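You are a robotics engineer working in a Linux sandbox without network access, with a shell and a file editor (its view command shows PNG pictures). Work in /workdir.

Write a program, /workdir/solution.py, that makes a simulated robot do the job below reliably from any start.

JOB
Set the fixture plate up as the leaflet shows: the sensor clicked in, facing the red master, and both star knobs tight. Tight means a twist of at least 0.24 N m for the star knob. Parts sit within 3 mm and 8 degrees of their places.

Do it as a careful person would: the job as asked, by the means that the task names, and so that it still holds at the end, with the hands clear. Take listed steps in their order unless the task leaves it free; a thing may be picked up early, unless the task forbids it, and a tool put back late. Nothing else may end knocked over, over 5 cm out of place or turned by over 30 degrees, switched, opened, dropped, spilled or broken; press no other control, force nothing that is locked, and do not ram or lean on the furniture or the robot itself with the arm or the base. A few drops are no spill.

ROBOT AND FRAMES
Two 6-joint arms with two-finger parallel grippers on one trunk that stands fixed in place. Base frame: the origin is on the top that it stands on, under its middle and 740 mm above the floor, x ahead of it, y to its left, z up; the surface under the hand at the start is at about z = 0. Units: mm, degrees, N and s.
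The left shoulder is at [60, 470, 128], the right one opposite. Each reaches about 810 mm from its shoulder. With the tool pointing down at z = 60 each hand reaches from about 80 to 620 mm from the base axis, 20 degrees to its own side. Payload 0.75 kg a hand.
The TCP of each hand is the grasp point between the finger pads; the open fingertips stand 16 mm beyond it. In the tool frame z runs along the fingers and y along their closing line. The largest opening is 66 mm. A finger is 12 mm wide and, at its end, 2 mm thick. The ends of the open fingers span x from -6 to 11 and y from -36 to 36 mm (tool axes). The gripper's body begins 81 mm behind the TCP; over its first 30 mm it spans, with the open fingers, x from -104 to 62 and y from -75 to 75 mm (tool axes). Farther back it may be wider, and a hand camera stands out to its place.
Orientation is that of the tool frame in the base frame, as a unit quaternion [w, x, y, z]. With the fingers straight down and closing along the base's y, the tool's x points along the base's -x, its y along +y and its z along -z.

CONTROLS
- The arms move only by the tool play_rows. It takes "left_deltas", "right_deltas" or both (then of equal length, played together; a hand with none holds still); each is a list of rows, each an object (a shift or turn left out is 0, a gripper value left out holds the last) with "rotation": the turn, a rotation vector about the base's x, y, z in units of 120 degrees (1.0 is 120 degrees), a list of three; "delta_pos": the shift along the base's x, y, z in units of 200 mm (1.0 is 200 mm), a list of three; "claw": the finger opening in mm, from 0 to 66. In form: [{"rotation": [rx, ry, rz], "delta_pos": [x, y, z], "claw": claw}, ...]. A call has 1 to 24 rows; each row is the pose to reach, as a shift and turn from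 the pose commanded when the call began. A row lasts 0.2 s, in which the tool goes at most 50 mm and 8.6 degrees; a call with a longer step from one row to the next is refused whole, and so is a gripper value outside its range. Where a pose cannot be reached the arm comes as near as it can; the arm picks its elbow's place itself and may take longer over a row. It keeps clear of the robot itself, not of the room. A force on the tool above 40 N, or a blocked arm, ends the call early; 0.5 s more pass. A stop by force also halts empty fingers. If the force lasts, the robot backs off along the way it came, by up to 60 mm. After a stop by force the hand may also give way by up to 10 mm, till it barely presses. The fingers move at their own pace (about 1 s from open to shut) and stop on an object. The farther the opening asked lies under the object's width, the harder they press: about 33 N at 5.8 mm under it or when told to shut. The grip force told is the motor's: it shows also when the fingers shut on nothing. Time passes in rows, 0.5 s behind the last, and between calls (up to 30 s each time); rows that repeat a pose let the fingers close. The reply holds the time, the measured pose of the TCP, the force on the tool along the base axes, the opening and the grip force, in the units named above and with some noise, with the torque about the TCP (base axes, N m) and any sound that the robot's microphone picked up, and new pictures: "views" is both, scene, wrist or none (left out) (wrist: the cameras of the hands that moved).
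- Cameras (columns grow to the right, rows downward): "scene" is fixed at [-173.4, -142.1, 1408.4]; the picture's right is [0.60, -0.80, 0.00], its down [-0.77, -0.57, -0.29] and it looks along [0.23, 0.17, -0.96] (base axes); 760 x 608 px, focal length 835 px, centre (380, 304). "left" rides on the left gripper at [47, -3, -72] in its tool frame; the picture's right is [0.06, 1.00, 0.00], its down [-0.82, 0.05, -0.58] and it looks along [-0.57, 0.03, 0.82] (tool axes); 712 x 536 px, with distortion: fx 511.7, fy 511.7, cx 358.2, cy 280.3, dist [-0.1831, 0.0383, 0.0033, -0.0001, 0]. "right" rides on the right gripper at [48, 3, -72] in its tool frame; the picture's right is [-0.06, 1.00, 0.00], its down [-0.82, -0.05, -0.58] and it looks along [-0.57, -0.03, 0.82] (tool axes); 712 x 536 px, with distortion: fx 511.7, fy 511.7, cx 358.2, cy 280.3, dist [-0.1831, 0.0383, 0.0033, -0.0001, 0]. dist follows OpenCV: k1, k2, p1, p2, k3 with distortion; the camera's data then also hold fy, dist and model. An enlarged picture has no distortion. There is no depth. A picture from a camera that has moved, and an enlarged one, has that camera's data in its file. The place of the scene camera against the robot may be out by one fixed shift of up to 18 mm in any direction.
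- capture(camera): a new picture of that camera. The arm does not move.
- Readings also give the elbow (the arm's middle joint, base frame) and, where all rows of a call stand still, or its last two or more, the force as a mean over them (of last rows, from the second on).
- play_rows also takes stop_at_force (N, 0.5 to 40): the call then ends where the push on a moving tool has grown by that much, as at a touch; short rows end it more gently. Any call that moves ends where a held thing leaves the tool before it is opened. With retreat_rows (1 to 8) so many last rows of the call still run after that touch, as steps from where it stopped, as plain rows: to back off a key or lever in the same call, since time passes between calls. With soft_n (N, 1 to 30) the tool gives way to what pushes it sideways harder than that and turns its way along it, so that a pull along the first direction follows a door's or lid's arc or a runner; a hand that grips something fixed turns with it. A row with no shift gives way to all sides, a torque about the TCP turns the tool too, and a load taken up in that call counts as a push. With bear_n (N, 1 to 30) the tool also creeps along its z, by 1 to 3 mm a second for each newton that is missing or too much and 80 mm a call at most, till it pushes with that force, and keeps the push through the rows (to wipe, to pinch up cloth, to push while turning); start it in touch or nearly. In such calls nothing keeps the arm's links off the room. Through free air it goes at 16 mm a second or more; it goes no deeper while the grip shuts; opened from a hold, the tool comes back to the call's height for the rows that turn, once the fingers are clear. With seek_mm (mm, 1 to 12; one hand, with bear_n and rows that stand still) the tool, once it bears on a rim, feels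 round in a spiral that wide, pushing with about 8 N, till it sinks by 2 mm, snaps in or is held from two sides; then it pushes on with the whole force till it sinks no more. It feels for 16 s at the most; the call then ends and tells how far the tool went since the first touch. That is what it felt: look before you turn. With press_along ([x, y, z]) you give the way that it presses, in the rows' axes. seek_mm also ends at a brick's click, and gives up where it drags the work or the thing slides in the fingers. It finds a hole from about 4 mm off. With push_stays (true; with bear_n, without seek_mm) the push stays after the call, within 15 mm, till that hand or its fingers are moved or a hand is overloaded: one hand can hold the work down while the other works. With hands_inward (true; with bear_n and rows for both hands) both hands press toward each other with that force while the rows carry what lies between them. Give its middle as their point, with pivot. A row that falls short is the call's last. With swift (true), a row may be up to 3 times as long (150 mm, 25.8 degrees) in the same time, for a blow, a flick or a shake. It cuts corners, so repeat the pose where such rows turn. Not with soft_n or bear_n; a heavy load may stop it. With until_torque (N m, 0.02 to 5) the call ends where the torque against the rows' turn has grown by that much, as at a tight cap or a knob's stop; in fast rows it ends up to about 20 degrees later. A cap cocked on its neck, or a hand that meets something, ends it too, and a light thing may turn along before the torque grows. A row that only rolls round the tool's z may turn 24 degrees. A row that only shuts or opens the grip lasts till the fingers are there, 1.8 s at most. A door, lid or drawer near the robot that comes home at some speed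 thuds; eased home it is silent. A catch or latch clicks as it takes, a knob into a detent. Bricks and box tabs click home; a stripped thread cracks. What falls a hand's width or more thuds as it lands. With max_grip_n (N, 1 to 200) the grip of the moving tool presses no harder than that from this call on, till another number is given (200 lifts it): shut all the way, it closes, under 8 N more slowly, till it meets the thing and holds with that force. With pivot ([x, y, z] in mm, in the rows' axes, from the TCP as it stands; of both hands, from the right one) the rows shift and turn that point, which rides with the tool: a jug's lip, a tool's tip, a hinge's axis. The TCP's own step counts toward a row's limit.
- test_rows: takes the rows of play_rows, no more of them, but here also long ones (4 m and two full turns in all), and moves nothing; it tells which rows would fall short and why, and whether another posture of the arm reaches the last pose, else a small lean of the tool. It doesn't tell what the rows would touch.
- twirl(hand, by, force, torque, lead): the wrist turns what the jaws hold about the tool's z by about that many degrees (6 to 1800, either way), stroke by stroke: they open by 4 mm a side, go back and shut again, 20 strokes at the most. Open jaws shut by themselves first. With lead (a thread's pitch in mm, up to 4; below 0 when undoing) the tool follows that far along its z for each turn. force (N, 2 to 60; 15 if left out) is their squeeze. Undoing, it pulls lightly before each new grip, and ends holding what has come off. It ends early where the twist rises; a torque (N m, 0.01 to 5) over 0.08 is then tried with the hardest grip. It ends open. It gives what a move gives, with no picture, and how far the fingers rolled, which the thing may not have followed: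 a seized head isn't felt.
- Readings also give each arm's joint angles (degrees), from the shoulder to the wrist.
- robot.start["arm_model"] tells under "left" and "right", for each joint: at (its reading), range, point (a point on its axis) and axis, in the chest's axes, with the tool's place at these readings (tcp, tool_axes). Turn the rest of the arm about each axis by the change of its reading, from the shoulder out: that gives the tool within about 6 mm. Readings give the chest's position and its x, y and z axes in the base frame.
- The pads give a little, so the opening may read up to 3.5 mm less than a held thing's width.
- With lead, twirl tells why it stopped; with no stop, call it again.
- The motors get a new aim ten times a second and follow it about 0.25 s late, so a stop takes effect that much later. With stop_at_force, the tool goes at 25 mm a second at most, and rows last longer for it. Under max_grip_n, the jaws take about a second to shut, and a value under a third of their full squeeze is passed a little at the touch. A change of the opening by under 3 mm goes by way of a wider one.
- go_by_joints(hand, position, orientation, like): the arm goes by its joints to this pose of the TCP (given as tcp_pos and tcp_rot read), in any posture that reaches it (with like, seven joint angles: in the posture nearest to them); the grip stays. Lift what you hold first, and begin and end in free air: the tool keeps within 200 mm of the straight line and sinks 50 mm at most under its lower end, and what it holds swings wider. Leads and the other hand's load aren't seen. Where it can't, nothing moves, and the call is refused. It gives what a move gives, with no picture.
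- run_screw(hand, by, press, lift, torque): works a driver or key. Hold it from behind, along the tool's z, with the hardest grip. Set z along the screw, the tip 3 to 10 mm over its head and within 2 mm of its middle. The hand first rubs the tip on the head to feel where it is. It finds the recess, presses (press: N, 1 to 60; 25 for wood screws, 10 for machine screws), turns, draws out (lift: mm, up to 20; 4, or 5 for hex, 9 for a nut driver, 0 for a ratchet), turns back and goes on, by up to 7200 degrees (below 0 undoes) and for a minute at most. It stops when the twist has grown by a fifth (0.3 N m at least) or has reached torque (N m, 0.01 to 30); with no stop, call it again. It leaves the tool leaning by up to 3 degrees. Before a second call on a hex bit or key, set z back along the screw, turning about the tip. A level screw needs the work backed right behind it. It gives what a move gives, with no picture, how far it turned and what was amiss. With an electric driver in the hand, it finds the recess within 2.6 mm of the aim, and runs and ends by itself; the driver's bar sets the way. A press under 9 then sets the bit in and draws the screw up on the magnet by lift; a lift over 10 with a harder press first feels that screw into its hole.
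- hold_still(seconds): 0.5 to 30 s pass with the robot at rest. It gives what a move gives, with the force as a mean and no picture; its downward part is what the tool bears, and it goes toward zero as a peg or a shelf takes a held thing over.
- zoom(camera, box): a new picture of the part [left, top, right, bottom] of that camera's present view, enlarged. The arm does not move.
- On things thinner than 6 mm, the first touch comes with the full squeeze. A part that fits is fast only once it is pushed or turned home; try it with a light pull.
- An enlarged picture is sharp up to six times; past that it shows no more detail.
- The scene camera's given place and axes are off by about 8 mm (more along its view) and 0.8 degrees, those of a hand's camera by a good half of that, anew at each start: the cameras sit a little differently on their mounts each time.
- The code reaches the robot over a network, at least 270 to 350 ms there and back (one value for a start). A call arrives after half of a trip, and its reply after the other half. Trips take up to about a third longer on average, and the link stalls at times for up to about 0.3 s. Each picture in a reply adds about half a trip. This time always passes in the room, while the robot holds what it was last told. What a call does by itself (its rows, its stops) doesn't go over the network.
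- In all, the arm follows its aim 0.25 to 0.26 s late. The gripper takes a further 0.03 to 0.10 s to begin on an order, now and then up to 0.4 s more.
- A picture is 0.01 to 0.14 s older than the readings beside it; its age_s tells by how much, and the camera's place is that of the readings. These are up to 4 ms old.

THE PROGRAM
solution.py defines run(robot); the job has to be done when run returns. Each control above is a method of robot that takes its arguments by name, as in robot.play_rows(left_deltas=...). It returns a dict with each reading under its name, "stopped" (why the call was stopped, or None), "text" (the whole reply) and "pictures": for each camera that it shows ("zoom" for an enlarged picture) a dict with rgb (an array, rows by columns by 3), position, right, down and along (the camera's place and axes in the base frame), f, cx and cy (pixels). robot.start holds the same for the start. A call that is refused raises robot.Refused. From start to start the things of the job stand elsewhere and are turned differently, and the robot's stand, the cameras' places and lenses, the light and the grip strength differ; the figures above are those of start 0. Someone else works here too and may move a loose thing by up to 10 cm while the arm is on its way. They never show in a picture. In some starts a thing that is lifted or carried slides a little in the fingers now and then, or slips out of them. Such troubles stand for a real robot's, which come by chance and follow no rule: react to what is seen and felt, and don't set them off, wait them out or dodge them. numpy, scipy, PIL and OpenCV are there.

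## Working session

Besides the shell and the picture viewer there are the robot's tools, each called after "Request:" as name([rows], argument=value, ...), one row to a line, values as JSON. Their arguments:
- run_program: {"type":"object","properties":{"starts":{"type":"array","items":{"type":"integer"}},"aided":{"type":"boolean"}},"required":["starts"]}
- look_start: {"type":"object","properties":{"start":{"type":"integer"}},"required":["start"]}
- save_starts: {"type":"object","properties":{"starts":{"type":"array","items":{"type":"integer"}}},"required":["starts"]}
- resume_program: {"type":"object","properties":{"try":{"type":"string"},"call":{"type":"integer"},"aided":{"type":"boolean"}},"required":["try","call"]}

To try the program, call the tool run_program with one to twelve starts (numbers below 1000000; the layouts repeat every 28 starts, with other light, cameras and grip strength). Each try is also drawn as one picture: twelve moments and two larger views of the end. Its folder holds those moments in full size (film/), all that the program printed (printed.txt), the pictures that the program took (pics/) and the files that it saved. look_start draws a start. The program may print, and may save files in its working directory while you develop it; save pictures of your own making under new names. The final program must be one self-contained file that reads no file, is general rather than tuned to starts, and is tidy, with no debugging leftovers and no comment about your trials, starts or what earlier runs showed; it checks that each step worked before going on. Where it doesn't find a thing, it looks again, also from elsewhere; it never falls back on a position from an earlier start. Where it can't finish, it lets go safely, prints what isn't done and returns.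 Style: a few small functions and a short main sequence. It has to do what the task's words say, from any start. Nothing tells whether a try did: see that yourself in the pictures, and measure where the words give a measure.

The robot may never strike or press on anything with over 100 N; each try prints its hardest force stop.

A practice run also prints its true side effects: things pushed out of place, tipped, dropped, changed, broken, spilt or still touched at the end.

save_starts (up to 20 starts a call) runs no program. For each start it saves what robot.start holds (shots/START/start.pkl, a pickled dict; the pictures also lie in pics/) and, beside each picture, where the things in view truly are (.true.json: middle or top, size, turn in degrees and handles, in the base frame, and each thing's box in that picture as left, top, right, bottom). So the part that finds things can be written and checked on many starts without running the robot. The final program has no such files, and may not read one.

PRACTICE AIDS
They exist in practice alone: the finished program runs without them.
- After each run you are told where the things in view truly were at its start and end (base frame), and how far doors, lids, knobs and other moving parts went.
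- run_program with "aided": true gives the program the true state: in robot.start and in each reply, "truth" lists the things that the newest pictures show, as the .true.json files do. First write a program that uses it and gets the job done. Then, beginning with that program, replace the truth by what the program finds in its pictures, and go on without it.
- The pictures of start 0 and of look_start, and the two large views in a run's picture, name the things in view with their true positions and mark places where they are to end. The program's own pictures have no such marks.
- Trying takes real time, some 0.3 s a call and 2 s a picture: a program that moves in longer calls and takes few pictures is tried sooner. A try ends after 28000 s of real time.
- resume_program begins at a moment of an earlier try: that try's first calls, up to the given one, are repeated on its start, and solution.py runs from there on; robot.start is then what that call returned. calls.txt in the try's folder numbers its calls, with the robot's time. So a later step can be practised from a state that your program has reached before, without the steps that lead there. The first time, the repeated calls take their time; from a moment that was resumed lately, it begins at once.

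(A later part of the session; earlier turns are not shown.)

Request:
run_program(starts=[169,171,172,173,174,176,177,178,179,180,181,182])

```text
start 169: the program did not end by itself; ended at 1446 s after 738 calls; force stops 0; side effects: none; picture: runs/029_start169/film.png
truly, at the start (base frame, mm): rest pin middle [312.0, 152.0, 12.0], turned -72.0 degrees; rest pin middle [302.0, 236.0, 12.0], turned -27.0 degrees; rest pin middle [311.0, 114.0, 12.0], turned 124.0 degrees; heel post middle [176.0, 192.0, 27.0], turned -150.0 degrees; heel post middle [407.0, 317.0, 27.0], turned -117.0 degrees; orange corner locator middle [358.0, 203.0, 12.0], turned -88.0 degrees; blue corner locator middle [430.0, 171.0, 12.0], turned 92.0 degrees; blue corner locator middle [173.0, 301.0, 12.0], turned 97.0 degrees; blue corner locator middle [161.0, -57.0, 12.0], turned -136.0 degrees; sensor holder middle [249.0, 368.0, 14.0], turned 128.0 degrees; setting master middle [351.0, -465.0, 26.0], turned -40.0 degrees; clamp strap middle [249.0, -324.0, 6.0], turned -92.0 degrees; clamp strap middle [152.0, -265.0, 6.0], turned -50.0 degrees; part sensor middle [145.0, 99.0, 21.0], turned -124.0 degrees; star knob middle [194.0, -191.0, 13.0], turned -70.0 degrees; star knob middle [392.0, -249.0, 13.0], turned -28.0 degrees
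truly, at the end (base frame, mm): rest pin middle [300.0, -142.0, 32.0], turned 59.0 degrees; rest pin middle [276.0, -58.0, 32.0], turned -156.0 degrees; rest pin middle [324.0, -58.0, 32.0], turned 63.0 degrees; heel post middle [300.0, -201.0, 48.0], turned 135.0 degrees; heel post middle [300.0, 2.0, 48.0], turned 149.0 degrees; orange corner locator middle [263.0, -49.0, 44.0], turned -90.0 degrees; blue corner locator middle [337.0, -48.0, 44.0], turned 180.0 degrees; blue corner locator middle [337.0, -151.0, 44.0], turned 91.0 degrees; blue corner locator middle [264.0, -151.0, 44.0], turned 0.0 degrees; sensor holder middle [362.0, -100.0, 46.0], turned -90.0 degrees; setting master middle [351.0, -465.0, 26.0], turned -40.0 degrees; clamp strap middle [249.0, -324.0, 6.0], turned -92.0 degrees; clamp strap middle [152.0, -265.0, 6.0], turned -50.0 degrees; part sensor middle [362.0, -100.0, 59.0], turned -91.0 degrees; star knob middle [194.0, -191.0, 13.0], turned -70.0 degrees; star knob middle [392.0, -249.0, 13.0], turned -28.0 degrees
Step 1: the rest pin has slid too far in the fingers.
Step 1: the rest pin is not seen where it was.
TEST: letting go of the heel post
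Step 5: the heel post has left the left hand.

start 171: the program ran to its end; ended at 1940 s after 836 calls; force stops 0; side effects: none; picture: runs/029_start171/film.png
truly, at the start (base frame, mm): rest pin middle [409.0, 198.0, 12.0], turned -130.0 degrees; rest pin middle [192.0, 488.0, 12.0], turned -101.0 degrees; rest pin middle [153.0, 55.0, 12.0], turned -104.0 degrees; heel post middle [242.0, 211.0, 12.0], turned 7.0 degrees; heel post middle [205.0, 112.0, 27.0], turned 118.0 degrees; orange corner locator middle [105.0, 78.0, 12.0], turned -142.0 degrees; blue corner locator middle [459.0, 5.0, 12.0], turned 124.0 degrees; blue corner locator middle [342.0, 323.0, 12.0], turned 137.0 degrees; blue corner locator middle [405.0, 483.0, 12.0], turned 119.0 degrees; sensor holder middle [76.0, 325.0, 14.0], turned -33.0 degrees; setting master middle [523.0, -201.0, 26.0], turned 144.0 degrees; clamp strap middle [268.0, -131.0, 6.0], turned 6.0 degrees; clamp strap middle [223.0, -319.0, 6.0], turned -96.0 degrees; part sensor middle [294.0, 210.0, 21.0], turned -95.0 degrees; star knob middle [394.0, -151.0, 13.0], turned 51.0 degrees; star knob middle [26.0, -238.0, 13.0], turned -101.0 degrees
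truly, at the end (base frame, mm): rest pin middle [324.0, 92.0, 32.0], turned 169.0 degrees; rest pin middle [276.0, 92.0, 32.0], turned 158.0 degrees; rest pin middle [300.0, 9.0, 32.0], turned -15.0 degrees; heel post middle [300.0, 152.0, 48.0], turned -65.0 degrees; heel post middle [320.0, 141.0, 41.0], turned -29.0 degrees; orange corner locator middle [264.0, 101.0, 44.0], turned -91.0 degrees; blue corner locator middle [337.0, 102.0, 44.0], turned -180.0 degrees; blue corner locator middle [337.0, -2.0, 44.0], turned 90.0 degrees; blue corner locator middle [264.0, -2.0, 44.0], turned 0.0 degrees; sensor holder middle [362.0, 50.0, 46.0], turned -90.0 degrees; setting master middle [523.0, -201.0, 26.0], turned 144.0 degrees; clamp strap middle [268.0, -131.0, 6.0], turned 6.0 degrees; clamp strap middle [223.0, -319.0, 6.0], turned -96.0 degrees; part sensor middle [362.0, 50.0, 59.0], turned -90.0 degrees; star knob middle [394.0, -151.0, 13.0], turned 51.0 degrees; star knob middle [26.0, -238.0, 13.0], turned -101.0 degrees
TEST: letting go of the heel post
Step 5: the heel post has left the left hand.
Stopped: a heel post was not found.
Not done: heel post, master, clamp strap, clamp strap, star knob, star knob.

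start 172: the program ran to its end; ended at 2610 s after 964 calls; force stops 1, the hardest at 41 N; side effects: none; picture: runs/029_start172/film.png
truly, at the start (base frame, mm): rest pin middle [267.0, 114.0, 12.0], turned 128.0 degrees; rest pin middle [76.0, -30.0, 12.0], turned 32.0 degrees; rest pin middle [166.0, -63.0, 12.0], turned 66.0 degrees; heel post middle [45.0, 251.0, 27.0], turned 55.0 degrees; heel post middle [29.0, 116.0, 27.0], turned -128.0 degrees; orange corner locator middle [140.0, 87.0, 12.0], turned -129.0 degrees; blue corner locator middle [254.0, 255.0, 12.0], turned 117.0 degrees; blue corner locator middle [345.0, 345.0, 12.0], turned -9.0 degrees; blue corner locator middle [250.0, 188.0, 12.0], turned -174.0 degrees; sensor holder middle [385.0, 196.0, 14.0], turned 97.0 degrees; setting master middle [367.0, -376.0, 26.0], turned -61.0 degrees; clamp strap middle [103.0, -160.0, 6.0], turned -105.0 degrees; clamp strap middle [377.0, -193.0, 6.0], turned -115.0 degrees; part sensor middle [469.0, 292.0, 21.0], turned 115.0 degrees; star knob middle [-5.0, -186.0, 13.0], turned 156.0 degrees; leaflet middle [548.0, -2.0, 133.0], turned -85.0 degrees
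truly, at the end (base frame, mm): rest pin middle [274.0, -8.0, 32.0], turned 75.0 degrees; rest pin middle [226.0, -8.0, 32.0], turned 119.0 degrees; rest pin middle [250.0, -92.0, 32.0], turned 161.0 degrees; heel post middle [250.0, -152.0, 48.0], turned -170.0 degrees; heel post middle [250.0, 52.0, 48.0], turned 136.0 degrees; orange corner locator middle [213.0, 1.0, 44.0], turned -90.0 degrees; blue corner locator middle [287.0, -102.0, 44.0], turned 90.0 degrees; blue corner locator middle [287.0, 2.0, 44.0], turned -180.0 degrees; blue corner locator middle [214.0, -101.0, 44.0], turned 0.0 degrees; sensor holder middle [312.0, -50.0, 46.0], turned -90.0 degrees; setting master middle [367.0, -376.0, 26.0], turned -61.0 degrees; clamp strap middle [103.0, -160.0, 6.0], turned -105.0 degrees; clamp strap middle [377.0, -193.0, 6.0], turned -115.0 degrees; part sensor middle [312.0, -50.0, 59.0], turned -90.0 degrees; star knob middle [-5.0, -186.0, 13.0], turned 156.0 degrees; star knob middle [218.0, -407.0, 13.0], turned 150.0 degrees
Step 1: the rest pin is not seen where it was.
TEST: letting go of the blue corner locator
Step 2: it is still between the fingers.
TEST: letting go of the heel post
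Step 5: the heel post has left the left hand.
Step 5: the left arm was stopped: stopped in row 1 (left hand): the force on the tool passed its limit at 41 N (the readings are from after the stop); the commanded pose is now the measured one.
Step 5: the heel post is not seen where it was.
Stopped: a heel post was not found.
Not done: heel post, master, clamp strap, clamp strap, star knob, star knob.

start 173: the program ran to its end; ended at 2898 s after 1399 calls; force stops 0; side effects: none; picture: runs/029_start173/film.png
truly, at the start (base frame, mm): rest pin middle [290.0, 129.0, 12.0], turned -8.0 degrees; rest pin middle [426.0, 76.0, 12.0], turned 77.0 degrees; rest pin middle [167.0, -116.0, 12.0], turned -100.0 degrees; heel post middle [222.0, 71.0, 13.0], turned 50.0 degrees; heel post middle [282.0, 286.0, 27.0], turned 65.0 degrees; orange corner locator middle [150.0, -3.0, 12.0], turned -35.0 degrees; blue corner locator middle [422.0, -107.0, 12.0], turned 69.0 degrees; blue corner locator middle [420.0, 152.0, 12.0], turned -8.0 degrees; blue corner locator middle [435.0, 22.0, 12.0], turned 165.0 degrees; sensor holder middle [124.0, 340.0, 14.0], turned -95.0 degrees; setting master middle [410.0, -331.0, 26.0], turned -28.0 degrees; clamp strap middle [275.0, -300.0, 6.0], turned 152.0 degrees; part sensor middle [304.0, 93.0, 21.0], turned -91.0 degrees; star knob middle [176.0, -335.0, 13.0], turned 34.0 degrees; star knob middle [117.0, -169.0, 13.0], turned 174.0 degrees; pin rack middle [230.0, 190.0, 9.0], turned -90.0 degrees
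truly, at the end (base frame, mm): rest pin middle [276.0, -58.0, 32.0], turned -16.0 degrees; rest pin middle [324.0, -58.0, 32.0], turned 15.0 degrees; heel post middle [300.0, 2.0, 48.0], turned 170.0 degrees; heel post middle [300.0, -202.0, 48.0], turned 148.0 degrees; orange corner locator middle [264.0, -48.0, 44.0], turned -89.0 degrees; blue corner locator middle [264.0, -151.0, 44.0], turned 0.0 degrees; blue corner locator middle [337.0, -151.0, 44.0], turned 90.0 degrees; blue corner locator middle [337.0, -48.0, 44.0], turned 180.0 degrees; sensor holder middle [362.0, -100.0, 46.0], turned -90.0 degrees; setting master middle [301.0, -99.0, 70.0], turned -90.0 degrees; clamp strap middle [301.0, -25.0, 70.0], turned -91.0 degrees; clamp strap middle [300.0, -174.0, 70.0], turned 90.0 degrees; part sensor middle [362.0, -100.0, 59.0], turned -90.0 degrees; star knob middle [300.0, -172.0, 88.0], turned -140.0 degrees; star knob middle [300.0, -28.0, 88.0], turned 48.0 degrees; pin rack middle [230.0, 192.0, 9.0], turned -90.0 degrees
TEST: letting go of the rest pin
Step 1: the rest pin has left the right hand.
Step 1: no arm could bring a rest pin to its seat from where it was.
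Step 1: the rest pin is not seen where it was.
Step 1: the rest pin is not seen where it was.
TEST: letting go of the sensor holder
Step 3: the sensor holder has left the right hand.
Step 3: the sensor holder lies otherwise than it seemed.
Step 3: the sensor holder is not seen where it was.
TEST: letting go of the heel post
Step 5: the heel post has left the left hand.
Step 5: the heel post is not seen where it was.
The fixture is set up.

start 174: the program ran to its end; ended at 4015 s after 1431 calls; force stops 0; side effects: none; picture: runs/029_start174/film.png
truly, at the start (base frame, mm): rest pin middle [219.0, 68.0, 12.0], turned 57.0 degrees; rest pin middle [399.0, 307.0, 12.0], turned -60.0 degrees; rest pin middle [457.0, 289.0, 12.0], turned 112.0 degrees; heel post middle [73.0, 98.0, 27.0], turned -15.0 degrees; heel post middle [277.0, 149.0, 27.0], turned 142.0 degrees; orange corner locator middle [236.0, 439.0, 12.0], turned -156.0 degrees; blue corner locator middle [207.0, 148.0, 12.0], turned -171.0 degrees; blue corner locator middle [386.0, 216.0, 12.0], turned 84.0 degrees; blue corner locator middle [467.0, 93.0, 12.0], turned -166.0 degrees; sensor holder middle [361.0, 415.0, 14.0], turned 69.0 degrees; setting master middle [410.0, -266.0, 26.0], turned -69.0 degrees; clamp strap middle [418.0, -145.0, 6.0], turned -132.0 degrees; clamp strap middle [279.0, -327.0, 6.0], turned 68.0 degrees; part sensor middle [405.0, 43.0, 21.0], turned 51.0 degrees; star knob middle [164.0, 91.0, 13.0], turned 108.0 degrees; star knob middle [409.0, -61.0, 13.0], turned 68.0 degrees
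truly, at the end (base frame, mm): heel post middle [300.0, 102.0, 48.0], turned 120.0 degrees; heel post middle [300.0, -102.0, 48.0], turned 55.0 degrees; orange corner locator middle [263.0, 52.0, 44.0], turned -90.0 degrees; blue corner locator middle [337.0, -52.0, 44.0], turned 90.0 degrees; blue corner locator middle [337.0, 52.0, 44.0], turned 180.0 degrees; blue corner locator middle [263.0, -52.0, 44.0], turned 0.0 degrees; sensor holder middle [362.0, 0.0, 46.0], turned -90.0 degrees; setting master middle [301.0, 1.0, 70.0], turned -90.0 degrees; clamp strap middle [301.0, 75.0, 70.0], turned -90.0 degrees; clamp strap middle [300.0, -73.0, 70.0], turned 90.0 degrees; part sensor middle [362.0, 0.0, 59.0], turned -91.0 degrees; star knob middle [300.0, -72.0, 88.0], turned -74.0 degrees; star knob middle [300.0, 72.0, 88.0], turned 170.0 degrees; pin rack middle [230.0, 291.0, 9.0], turned -90.0 degrees
TEST: letting go of the rest pin
Step 1: the rest pin has left the right hand.
Step 1: the rest pin is not seen where it was.
TEST: letting go of the sensor holder
Step 3: the sensor holder has left the left hand.
Step 3: no arm could bring a sensor holder to its seat from where it was.
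Step 3: no arm could bring a sensor holder to its seat from where it was.
TEST: letting go of the heel post
Step 5: the heel post has left the left hand.
Step 5: the heel post has left the left hand.
Step 5: the heel post does not sit in the fingers as it was taken.
Step 5: the heel post is not seen where it was.
Step 5: no arm could bring a heel post to its seat from where it was.
The fixture is set up.

start 176: the program ran to its end; ended at 2472 s after 1068 calls; force stops 0; side effects: none; picture: runs/029_start176/film.png
truly, at the start (base frame, mm): rest pin middle [326.0, 75.0, 12.0], turned -138.0 degrees; rest pin middle [219.0, -40.0, 12.0], turned 137.0 degrees; rest pin middle [257.0, 59.0, 12.0], turned -140.0 degrees; heel post middle [345.0, 237.0, 27.0], turned -93.0 degrees; heel post middle [181.0, 314.0, 27.0], turned 168.0 degrees; orange corner locator middle [73.0, 144.0, 12.0], turned 124.0 degrees; blue corner locator middle [184.0, 41.0, 12.0], turned -154.0 degrees; blue corner locator middle [400.0, 389.0, 12.0], turned 113.0 degrees; blue corner locator middle [559.0, 173.0, 12.0], turned -17.0 degrees; sensor holder middle [390.0, 59.0, 14.0], turned 16.0 degrees; setting master middle [402.0, -458.0, 26.0], turned 127.0 degrees; clamp strap middle [144.0, -221.0, 6.0], turned -83.0 degrees; clamp strap middle [103.0, -65.0, 6.0], turned -10.0 degrees; part sensor middle [124.0, 65.0, 21.0], turned 136.0 degrees; star knob middle [265.0, -406.0, 13.0], turned -157.0 degrees; pin rack middle [230.0, 190.0, 9.0], turned -90.0 degrees
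truly, at the end (base frame, mm): heel post middle [300.0, -202.0, 48.0], turned -6.0 degrees; heel post middle [300.0, 2.0, 48.0], turned 76.0 degrees; orange corner locator middle [263.0, -48.0, 44.0], turned -88.0 degrees; blue corner locator middle [263.0, -151.0, 44.0], turned 0.0 degrees; blue corner locator middle [337.0, -48.0, 44.0], turned 179.0 degrees; blue corner locator middle [336.0, -152.0, 44.0], turned 90.0 degrees; sensor holder middle [362.0, -100.0, 46.0], turned -90.0 degrees; setting master middle [300.0, -99.0, 70.0], turned -90.0 degrees; clamp strap middle [301.0, -25.0, 70.0], turned -90.0 degrees; clamp strap middle [300.0, -173.0, 70.0], turned 90.0 degrees; part sensor middle [362.0, -100.0, 59.0], turned -90.0 degrees; star knob middle [300.0, -28.0, 88.0], turned 47.0 degrees; star knob middle [300.0, -172.0, 88.0], turned 157.0 degrees; pin rack middle [230.0, 190.0, 9.0], turned -90.0 degrees; leaflet middle [594.0, -164.0, 133.0], turned -90.0 degrees
TEST: letting go of the sensor holder
Step 3: the sensor holder has left the right hand.
Step 3: the fingers shut to 52.9 mm on the sensor holder.
Step 3: no arm could bring a sensor holder to its seat from where it was.
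Step 3: the sensor holder lies otherwise than it seemed.
Step 3: the sensor holder lies otherwise than it seemed.
Step 3: the sensor holder does not sit in the fingers as it was taken.
TEST: letting go of the master
Step 6: the master has left the right hand.
The fixture is set up.

start 177: the program ran to its end; ended at 2449 s after 1074 calls; force stops 0; side effects: none; picture: runs/029_start177/film.png
truly, at the start (base frame, mm): rest pin middle [82.0, 338.0, 12.0], turned 99.0 degrees; rest pin middle [376.0, 234.0, 12.0], turned 93.0 degrees; rest pin middle [118.0, 310.0, 12.0], turned 6.0 degrees; heel post middle [417.0, 326.0, 27.0], turned -80.0 degrees; heel post middle [218.0, 57.0, 27.0], turned 45.0 degrees; orange corner locator middle [55.0, 220.0, 12.0], turned -142.0 degrees; blue corner locator middle [330.0, 215.0, 12.0], turned 179.0 degrees; blue corner locator middle [418.0, 168.0, 12.0], turned -152.0 degrees; blue corner locator middle [300.0, 336.0, 12.0], turned 60.0 degrees; sensor holder middle [438.0, -52.0, 14.0], turned -16.0 degrees; setting master middle [215.0, -379.0, 26.0], turned -130.0 degrees; clamp strap middle [129.0, 18.0, 6.0], turned -129.0 degrees; clamp strap middle [404.0, -249.0, 6.0], turned 58.0 degrees; part sensor middle [124.0, 142.0, 21.0], turned 102.0 degrees; star knob middle [455.0, -110.0, 13.0], turned 59.0 degrees; star knob middle [260.0, -219.0, 13.0], turned 89.0 degrees
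truly, at the end (base frame, mm): heel post middle [300.0, 102.0, 48.0], turned 14.0 degrees; heel post middle [300.0, -102.0, 48.0], turned 131.0 degrees; orange corner locator middle [263.0, 52.0, 44.0], turned -89.0 degrees; blue corner locator middle [337.0, 52.0, 44.0], turned 180.0 degrees; blue corner locator middle [336.0, -52.0, 44.0], turned 90.0 degrees; blue corner locator middle [263.0, -52.0, 44.0], turned 0.0 degrees; sensor holder middle [362.0, 0.0, 46.0], turned -90.0 degrees; setting master middle [300.0, 0.0, 70.0], turned -90.0 degrees; clamp strap middle [300.0, -73.0, 70.0], turned 90.0 degrees; clamp strap middle [301.0, 74.0, 70.0], turned -90.0 degrees; part sensor middle [362.0, 0.0, 59.0], turned -90.0 degrees; star knob middle [300.0, -72.0, 88.0], turned -128.0 degrees; star knob middle [300.0, 72.0, 88.0], turned 163.0 degrees; pin rack middle [230.0, 290.0, 9.0], turned -90.0 degrees
Step 1: the rest pin is not seen where it was.
Step 1: the rest pin is not seen where it was.
TEST: letting go of the orange corner locator
Step 2: the orange corner locator has left the left hand.
Step 2: the orange corner locator lies otherwise than it seemed.
TEST: letting go of the clamp strap
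Step 7: the clamp strap has left the right hand.
The fixture is set up.

start 178: the program ran to its end; ended at 3426 s after 1270 calls; force stops 0; side effects: none; picture: runs/029_start178/film.png
truly, at the start (base frame, mm): rest pin middle [144.0, 301.0, 12.0], turned 74.0 degrees; rest pin middle [133.0, -39.0, 12.0], turned 105.0 degrees; rest pin middle [208.0, 147.0, 12.0], turned -16.0 degrees; heel post middle [488.0, 397.0, 27.0], turned 119.0 degrees; heel post middle [102.0, 75.0, 27.0], turned 102.0 degrees; orange corner locator middle [393.0, 224.0, 12.0], turned 90.0 degrees; blue corner locator middle [324.0, 186.0, 12.0], turned -42.0 degrees; blue corner locator middle [49.0, 166.0, 12.0], turned -136.0 degrees; blue corner locator middle [364.0, 500.0, 12.0], turned -142.0 degrees; sensor holder middle [313.0, 266.0, 14.0], turned -21.0 degrees; setting master middle [414.0, -255.0, 26.0], turned -171.0 degrees; clamp strap middle [268.0, -190.0, 6.0], turned 116.0 degrees; clamp strap middle [298.0, -359.0, 6.0], turned -88.0 degrees; part sensor middle [133.0, 239.0, 21.0], turned 158.0 degrees; star knob middle [93.0, -270.0, 13.0], turned 128.0 degrees; star knob middle [460.0, -39.0, 13.0], turned -22.0 degrees
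truly, at the end (base frame, mm): heel post middle [300.0, 102.0, 48.0], turned -46.0 degrees; heel post middle [300.0, -102.0, 48.0], turned -96.0 degrees; orange corner locator middle [263.0, 52.0, 44.0], turned -90.0 degrees; blue corner locator middle [337.0, -52.0, 44.0], turned 90.0 degrees; blue corner locator middle [337.0, 52.0, 44.0], turned 180.0 degrees; blue corner locator middle [263.0, -52.0, 44.0], turned 0.0 degrees; sensor holder middle [362.0, 0.0, 46.0], turned -90.0 degrees; setting master middle [300.0, 0.0, 70.0], turned -90.0 degrees; clamp strap middle [299.0, -74.0, 70.0], turned 93.0 degrees; clamp strap middle [301.0, 75.0, 70.0], turned -90.0 degrees; part sensor middle [362.0, 0.0, 59.0], turned -90.0 degrees; star knob middle [300.0, -72.0, 88.0], turned -17.0 degrees; star knob middle [300.0, 72.0, 88.0], turned 44.0 degrees; pin rack middle [228.0, 290.0, 9.0], turned -91.0 degrees
Step 3: the sensor holder is not seen where it was.
TEST: letting go of the sensor holder
Step 3: the sensor holder has left the left hand.
Step 3: no arm could bring a sensor holder to its seat from where it was.
Step 3: no arm could bring a sensor holder to its seat from where it was.
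Step 5: the heel post has left the left hand.
TEST: letting go of the heel post
Step 5: it is still between the fingers.
Step 5: the heel post is not seen where it was.
TEST: letting go of the master
Step 6: the master has left the right hand.
The fixture is set up.

start 179: the program ran to its end; ended at 2489 s after 1053 calls; force stops 0; side effects: none; picture: runs/029_start179/film.png
truly, at the start (base frame, mm): rest pin middle [78.0, 236.0, 12.0], turned -87.0 degrees; rest pin middle [128.0, 79.0, 12.0], turned -177.0 degrees; rest pin middle [335.0, 586.0, 12.0], turned 24.0 degrees; heel post middle [68.0, 296.0, 27.0], turned 121.0 degrees; heel post middle [249.0, 476.0, 27.0], turned -29.0 degrees; orange corner locator middle [52.0, 97.0, 12.0], turned 98.0 degrees; blue corner locator middle [352.0, 209.0, 12.0], turned 125.0 degrees; blue corner locator middle [272.0, 413.0, 12.0], turned -34.0 degrees; blue corner locator middle [136.0, 207.0, 12.0], turned 142.0 degrees; sensor holder middle [350.0, 319.0, 14.0], turned 35.0 degrees; setting master middle [360.0, -116.0, 26.0], turned -103.0 degrees; clamp strap middle [129.0, -21.0, 6.0], turned 134.0 degrees; clamp strap middle [248.0, -108.0, 6.0], turned 87.0 degrees; part sensor middle [357.0, 69.0, 21.0], turned 96.0 degrees; star knob middle [150.0, -131.0, 13.0], turned -23.0 degrees; star knob middle [22.0, -202.0, 13.0], turned -158.0 degrees
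truly, at the end (base frame, mm): heel post middle [250.0, 202.0, 48.0], turned 122.0 degrees; heel post middle [250.0, -2.0, 48.0], turned -27.0 degrees; orange corner locator middle [213.0, 152.0, 44.0], turned -91.0 degrees; blue corner locator middle [286.0, 151.0, 44.0], turned 180.0 degrees; blue corner locator middle [213.0, 48.0, 44.0], turned -1.0 degrees; blue corner locator middle [286.0, 48.0, 44.0], turned 90.0 degrees; sensor holder middle [312.0, 100.0, 46.0], turned -90.0 degrees; setting master middle [250.0, 99.0, 70.0], turned -91.0 degrees; clamp strap middle [251.0, 173.0, 70.0], turned -90.0 degrees; clamp strap middle [250.0, 26.0, 70.0], turned 90.0 degrees; part sensor middle [312.0, 100.0, 59.0], turned -91.0 degrees; star knob middle [250.0, 28.0, 88.0], turned 178.0 degrees; star knob middle [250.0, 172.0, 88.0], turned -66.0 degrees; pin rack middle [180.0, 390.0, 9.0], turned -90.0 degrees; leaflet middle [555.0, 141.0, 133.0], turned -89.0 degrees
TEST: letting go of the rest pin
Step 1: the rest pin has left the left hand.
Step 1: the rest pin is not seen in its seat.
Step 2: the fingers shut to 36.8 mm on the blue corner locator.
TEST: letting go of the heel post
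Step 5: the heel post has left the left hand.
TEST: letting go of the master
Step 6: it is still between the fingers.
The fixture is set up.

start 180: the program ran to its end; ended at 2032 s after 1052 calls; force stops 0; side effects: none; picture: runs/029_start180/film.png
truly, at the start (base frame, mm): rest pin middle [107.0, 286.0, 12.0], turned -176.0 degrees; rest pin middle [140.0, 53.0, 12.0], turned -121.0 degrees; rest pin middle [458.0, 340.0, 12.0], turned -110.0 degrees; heel post middle [289.0, 313.0, 27.0], turned -95.0 degrees; heel post middle [116.0, 172.0, 27.0], turned 126.0 degrees; orange corner locator middle [409.0, 1.0, 12.0], turned 102.0 degrees; blue corner locator middle [202.0, 112.0, 12.0], turned -143.0 degrees; blue corner locator middle [401.0, 470.0, 12.0], turned -26.0 degrees; blue corner locator middle [322.0, 208.0, 12.0], turned 86.0 degrees; sensor holder middle [397.0, 347.0, 14.0], turned 84.0 degrees; setting master middle [102.0, -247.0, 26.0], turned -93.0 degrees; clamp strap middle [175.0, -363.0, 6.0], turned -147.0 degrees; clamp strap middle [146.0, -20.0, 6.0], turned -48.0 degrees; part sensor middle [165.0, 309.0, 21.0], turned -131.0 degrees; star knob middle [261.0, -188.0, 13.0], turned -125.0 degrees; star knob middle [395.0, -165.0, 13.0], turned 6.0 degrees
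truly, at the end (base frame, mm): heel post middle [300.0, 102.0, 48.0], turned 168.0 degrees; heel post middle [300.0, -102.0, 48.0], turned -16.0 degrees; orange corner locator middle [264.0, 52.0, 44.0], turned -90.0 degrees; blue corner locator middle [337.0, -51.0, 44.0], turned 90.0 degrees; blue corner locator middle [263.0, -52.0, 44.0], turned 0.0 degrees; blue corner locator middle [337.0, 52.0, 44.0], turned 180.0 degrees; sensor holder middle [362.0, 0.0, 46.0], turned -90.0 degrees; setting master middle [301.0, 0.0, 70.0], turned -90.0 degrees; clamp strap middle [301.0, 73.0, 70.0], turned -89.0 degrees; clamp strap middle [300.0, -74.0, 70.0], turned 91.0 degrees; part sensor middle [362.0, 0.0, 59.0], turned -90.0 degrees; star knob middle [300.0, -72.0, 88.0], turned 113.0 degrees; star knob middle [300.0, 72.0, 88.0], turned 48.0 degrees; pin rack middle [230.0, 291.0, 9.0], turned -90.0 degrees
TEST: letting go of the orange corner locator
Step 2: the orange corner locator has left the left hand.
TEST: letting go of the heel post
Step 5: the heel post has left the left hand.
TEST: letting go of the clamp strap
Step 7: the clamp strap has left the right hand.
The fixture is set up.

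start 181: the program ran to its end; ended at 1808 s after 951 calls; force stops 0; side effects: none; picture: runs/029_start181/film.png
truly, at the start (base frame, mm): rest pin middle [377.0, 44.0, 12.0], turned -36.0 degrees; rest pin middle [193.0, 16.0, 12.0], turned 99.0 degrees; rest pin middle [395.0, 201.0, 12.0], turned -17.0 degrees; heel post middle [197.0, -52.0, 9.0], turned -124.0 degrees; heel post middle [64.0, 58.0, 27.0], turned 169.0 degrees; orange corner locator middle [304.0, 232.0, 12.0], turned 78.0 degrees; blue corner locator middle [281.0, 342.0, 12.0], turned -155.0 degrees; blue corner locator middle [106.0, 222.0, 12.0], turned -168.0 degrees; blue corner locator middle [128.0, 362.0, 12.0], turned -132.0 degrees; sensor holder middle [450.0, 207.0, 14.0], turned -154.0 degrees; setting master middle [408.0, -464.0, 26.0], turned 151.0 degrees; clamp strap middle [182.0, -289.0, 6.0], turned -57.0 degrees; clamp strap middle [203.0, -143.0, 6.0], turned 85.0 degrees; part sensor middle [149.0, -67.0, 7.0], turned 108.0 degrees; star knob middle [452.0, -155.0, 13.0], turned 149.0 degrees; pin rack middle [230.0, 190.0, 9.0], turned -90.0 degrees
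truly, at the end (base frame, mm): heel post middle [300.0, -202.0, 48.0], turned -153.0 degrees; heel post middle [300.0, 2.0, 48.0], turned -92.0 degrees; orange corner locator middle [264.0, -48.0, 44.0], turned -89.0 degrees; blue corner locator middle [337.0, -48.0, 44.0], turned 180.0 degrees; blue corner locator middle [263.0, -152.0, 44.0], turned 0.0 degrees; blue corner locator middle [337.0, -151.0, 44.0], turned 90.0 degrees; sensor holder middle [362.0, -100.0, 46.0], turned -90.0 degrees; setting master middle [300.0, -99.0, 70.0], turned -90.0 degrees; clamp strap middle [301.0, -26.0, 70.0], turned -90.0 degrees; clamp strap middle [300.0, -173.0, 70.0], turned 91.0 degrees; part sensor middle [362.0, -100.0, 59.0], turned -90.0 degrees; star knob middle [300.0, -172.0, 88.0], turned 100.0 degrees; star knob middle [300.0, -28.0, 88.0], turned -71.0 degrees; pin rack middle [230.0, 190.0, 9.0], turned -90.0 degrees
TEST: letting go of the sensor
Step 4: the sensor has left the right hand.
TEST: letting go of the heel post
Step 5: the heel post has left the left hand.
The fixture is set up.

start 182: the program ran to its end; ended at 1503 s after 698 calls; force stops 0; side effects: none; picture: runs/029_start182/film.png
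truly, at the start (base frame, mm): rest pin middle [428.0, 12.0, 12.0], turned 153.0 degrees; rest pin middle [392.0, 299.0, 12.0], turned -129.0 degrees; rest pin middle [287.0, 165.0, 12.0], turned 94.0 degrees; heel post middle [118.0, 175.0, 27.0], turned -84.0 degrees; heel post middle [185.0, 40.0, 27.0], turned 132.0 degrees; orange corner locator middle [419.0, 128.0, 12.0], turned 89.0 degrees; blue corner locator middle [419.0, 339.0, 12.0], turned 93.0 degrees; blue corner locator middle [463.0, 225.0, 12.0], turned -56.0 degrees; sensor holder middle [346.0, 492.0, 14.0], turned 162.0 degrees; setting master middle [428.0, -367.0, 26.0], turned 48.0 degrees; clamp strap middle [267.0, -177.0, 6.0], turned 147.0 degrees; clamp strap middle [274.0, -279.0, 6.0], turned 45.0 degrees; part sensor middle [463.0, 54.0, 21.0], turned -93.0 degrees; star knob middle [150.0, -15.0, 13.0], turned 134.0 degrees; pin rack middle [320.0, 309.0, 9.0], turned -111.0 degrees; leaflet middle [611.0, -70.0, 133.0], turned -89.0 degrees
truly, at the end (base frame, mm): rest pin middle [324.0, 42.0, 32.0], turned -44.0 degrees; rest pin middle [276.0, 42.0, 32.0], turned 25.0 degrees; rest pin middle [300.0, -42.0, 32.0], turned 165.0 degrees; heel post middle [118.0, 175.0, 27.0], turned -84.0 degrees; heel post middle [185.0, 40.0, 27.0], turned 132.0 degrees; orange corner locator middle [263.0, 51.0, 44.0], turned -90.0 degrees; blue corner locator middle [264.0, -52.0, 44.0], turned 0.0 degrees; blue corner locator middle [337.0, 51.0, 44.0], turned -180.0 degrees; blue corner locator middle [337.0, -52.0, 44.0], turned 90.0 degrees; sensor holder middle [362.0, 0.0, 46.0], turned -90.0 degrees; setting master middle [428.0, -367.0, 26.0], turned 48.0 degrees; clamp strap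 middle [267.0, -177.0, 6.0], turned 147.0 degrees; clamp strap middle [274.0, -279.0, 6.0], turned 45.0 degrees; part sensor middle [362.0, -6.0, 58.0], turned -90.0 degrees; star knob middle [150.0, -15.0, 13.0], turned 134.0 degrees; star knob middle [236.0, -386.0, 13.0], turned -91.0 degrees
TEST: letting go of the sensor
Step 4: the sensor has left the left hand.
Stopped: a sensor was not found.
Not done: sensor, heel post, heel post, master, clamp strap, clamp strap, star knob, star knob.
```

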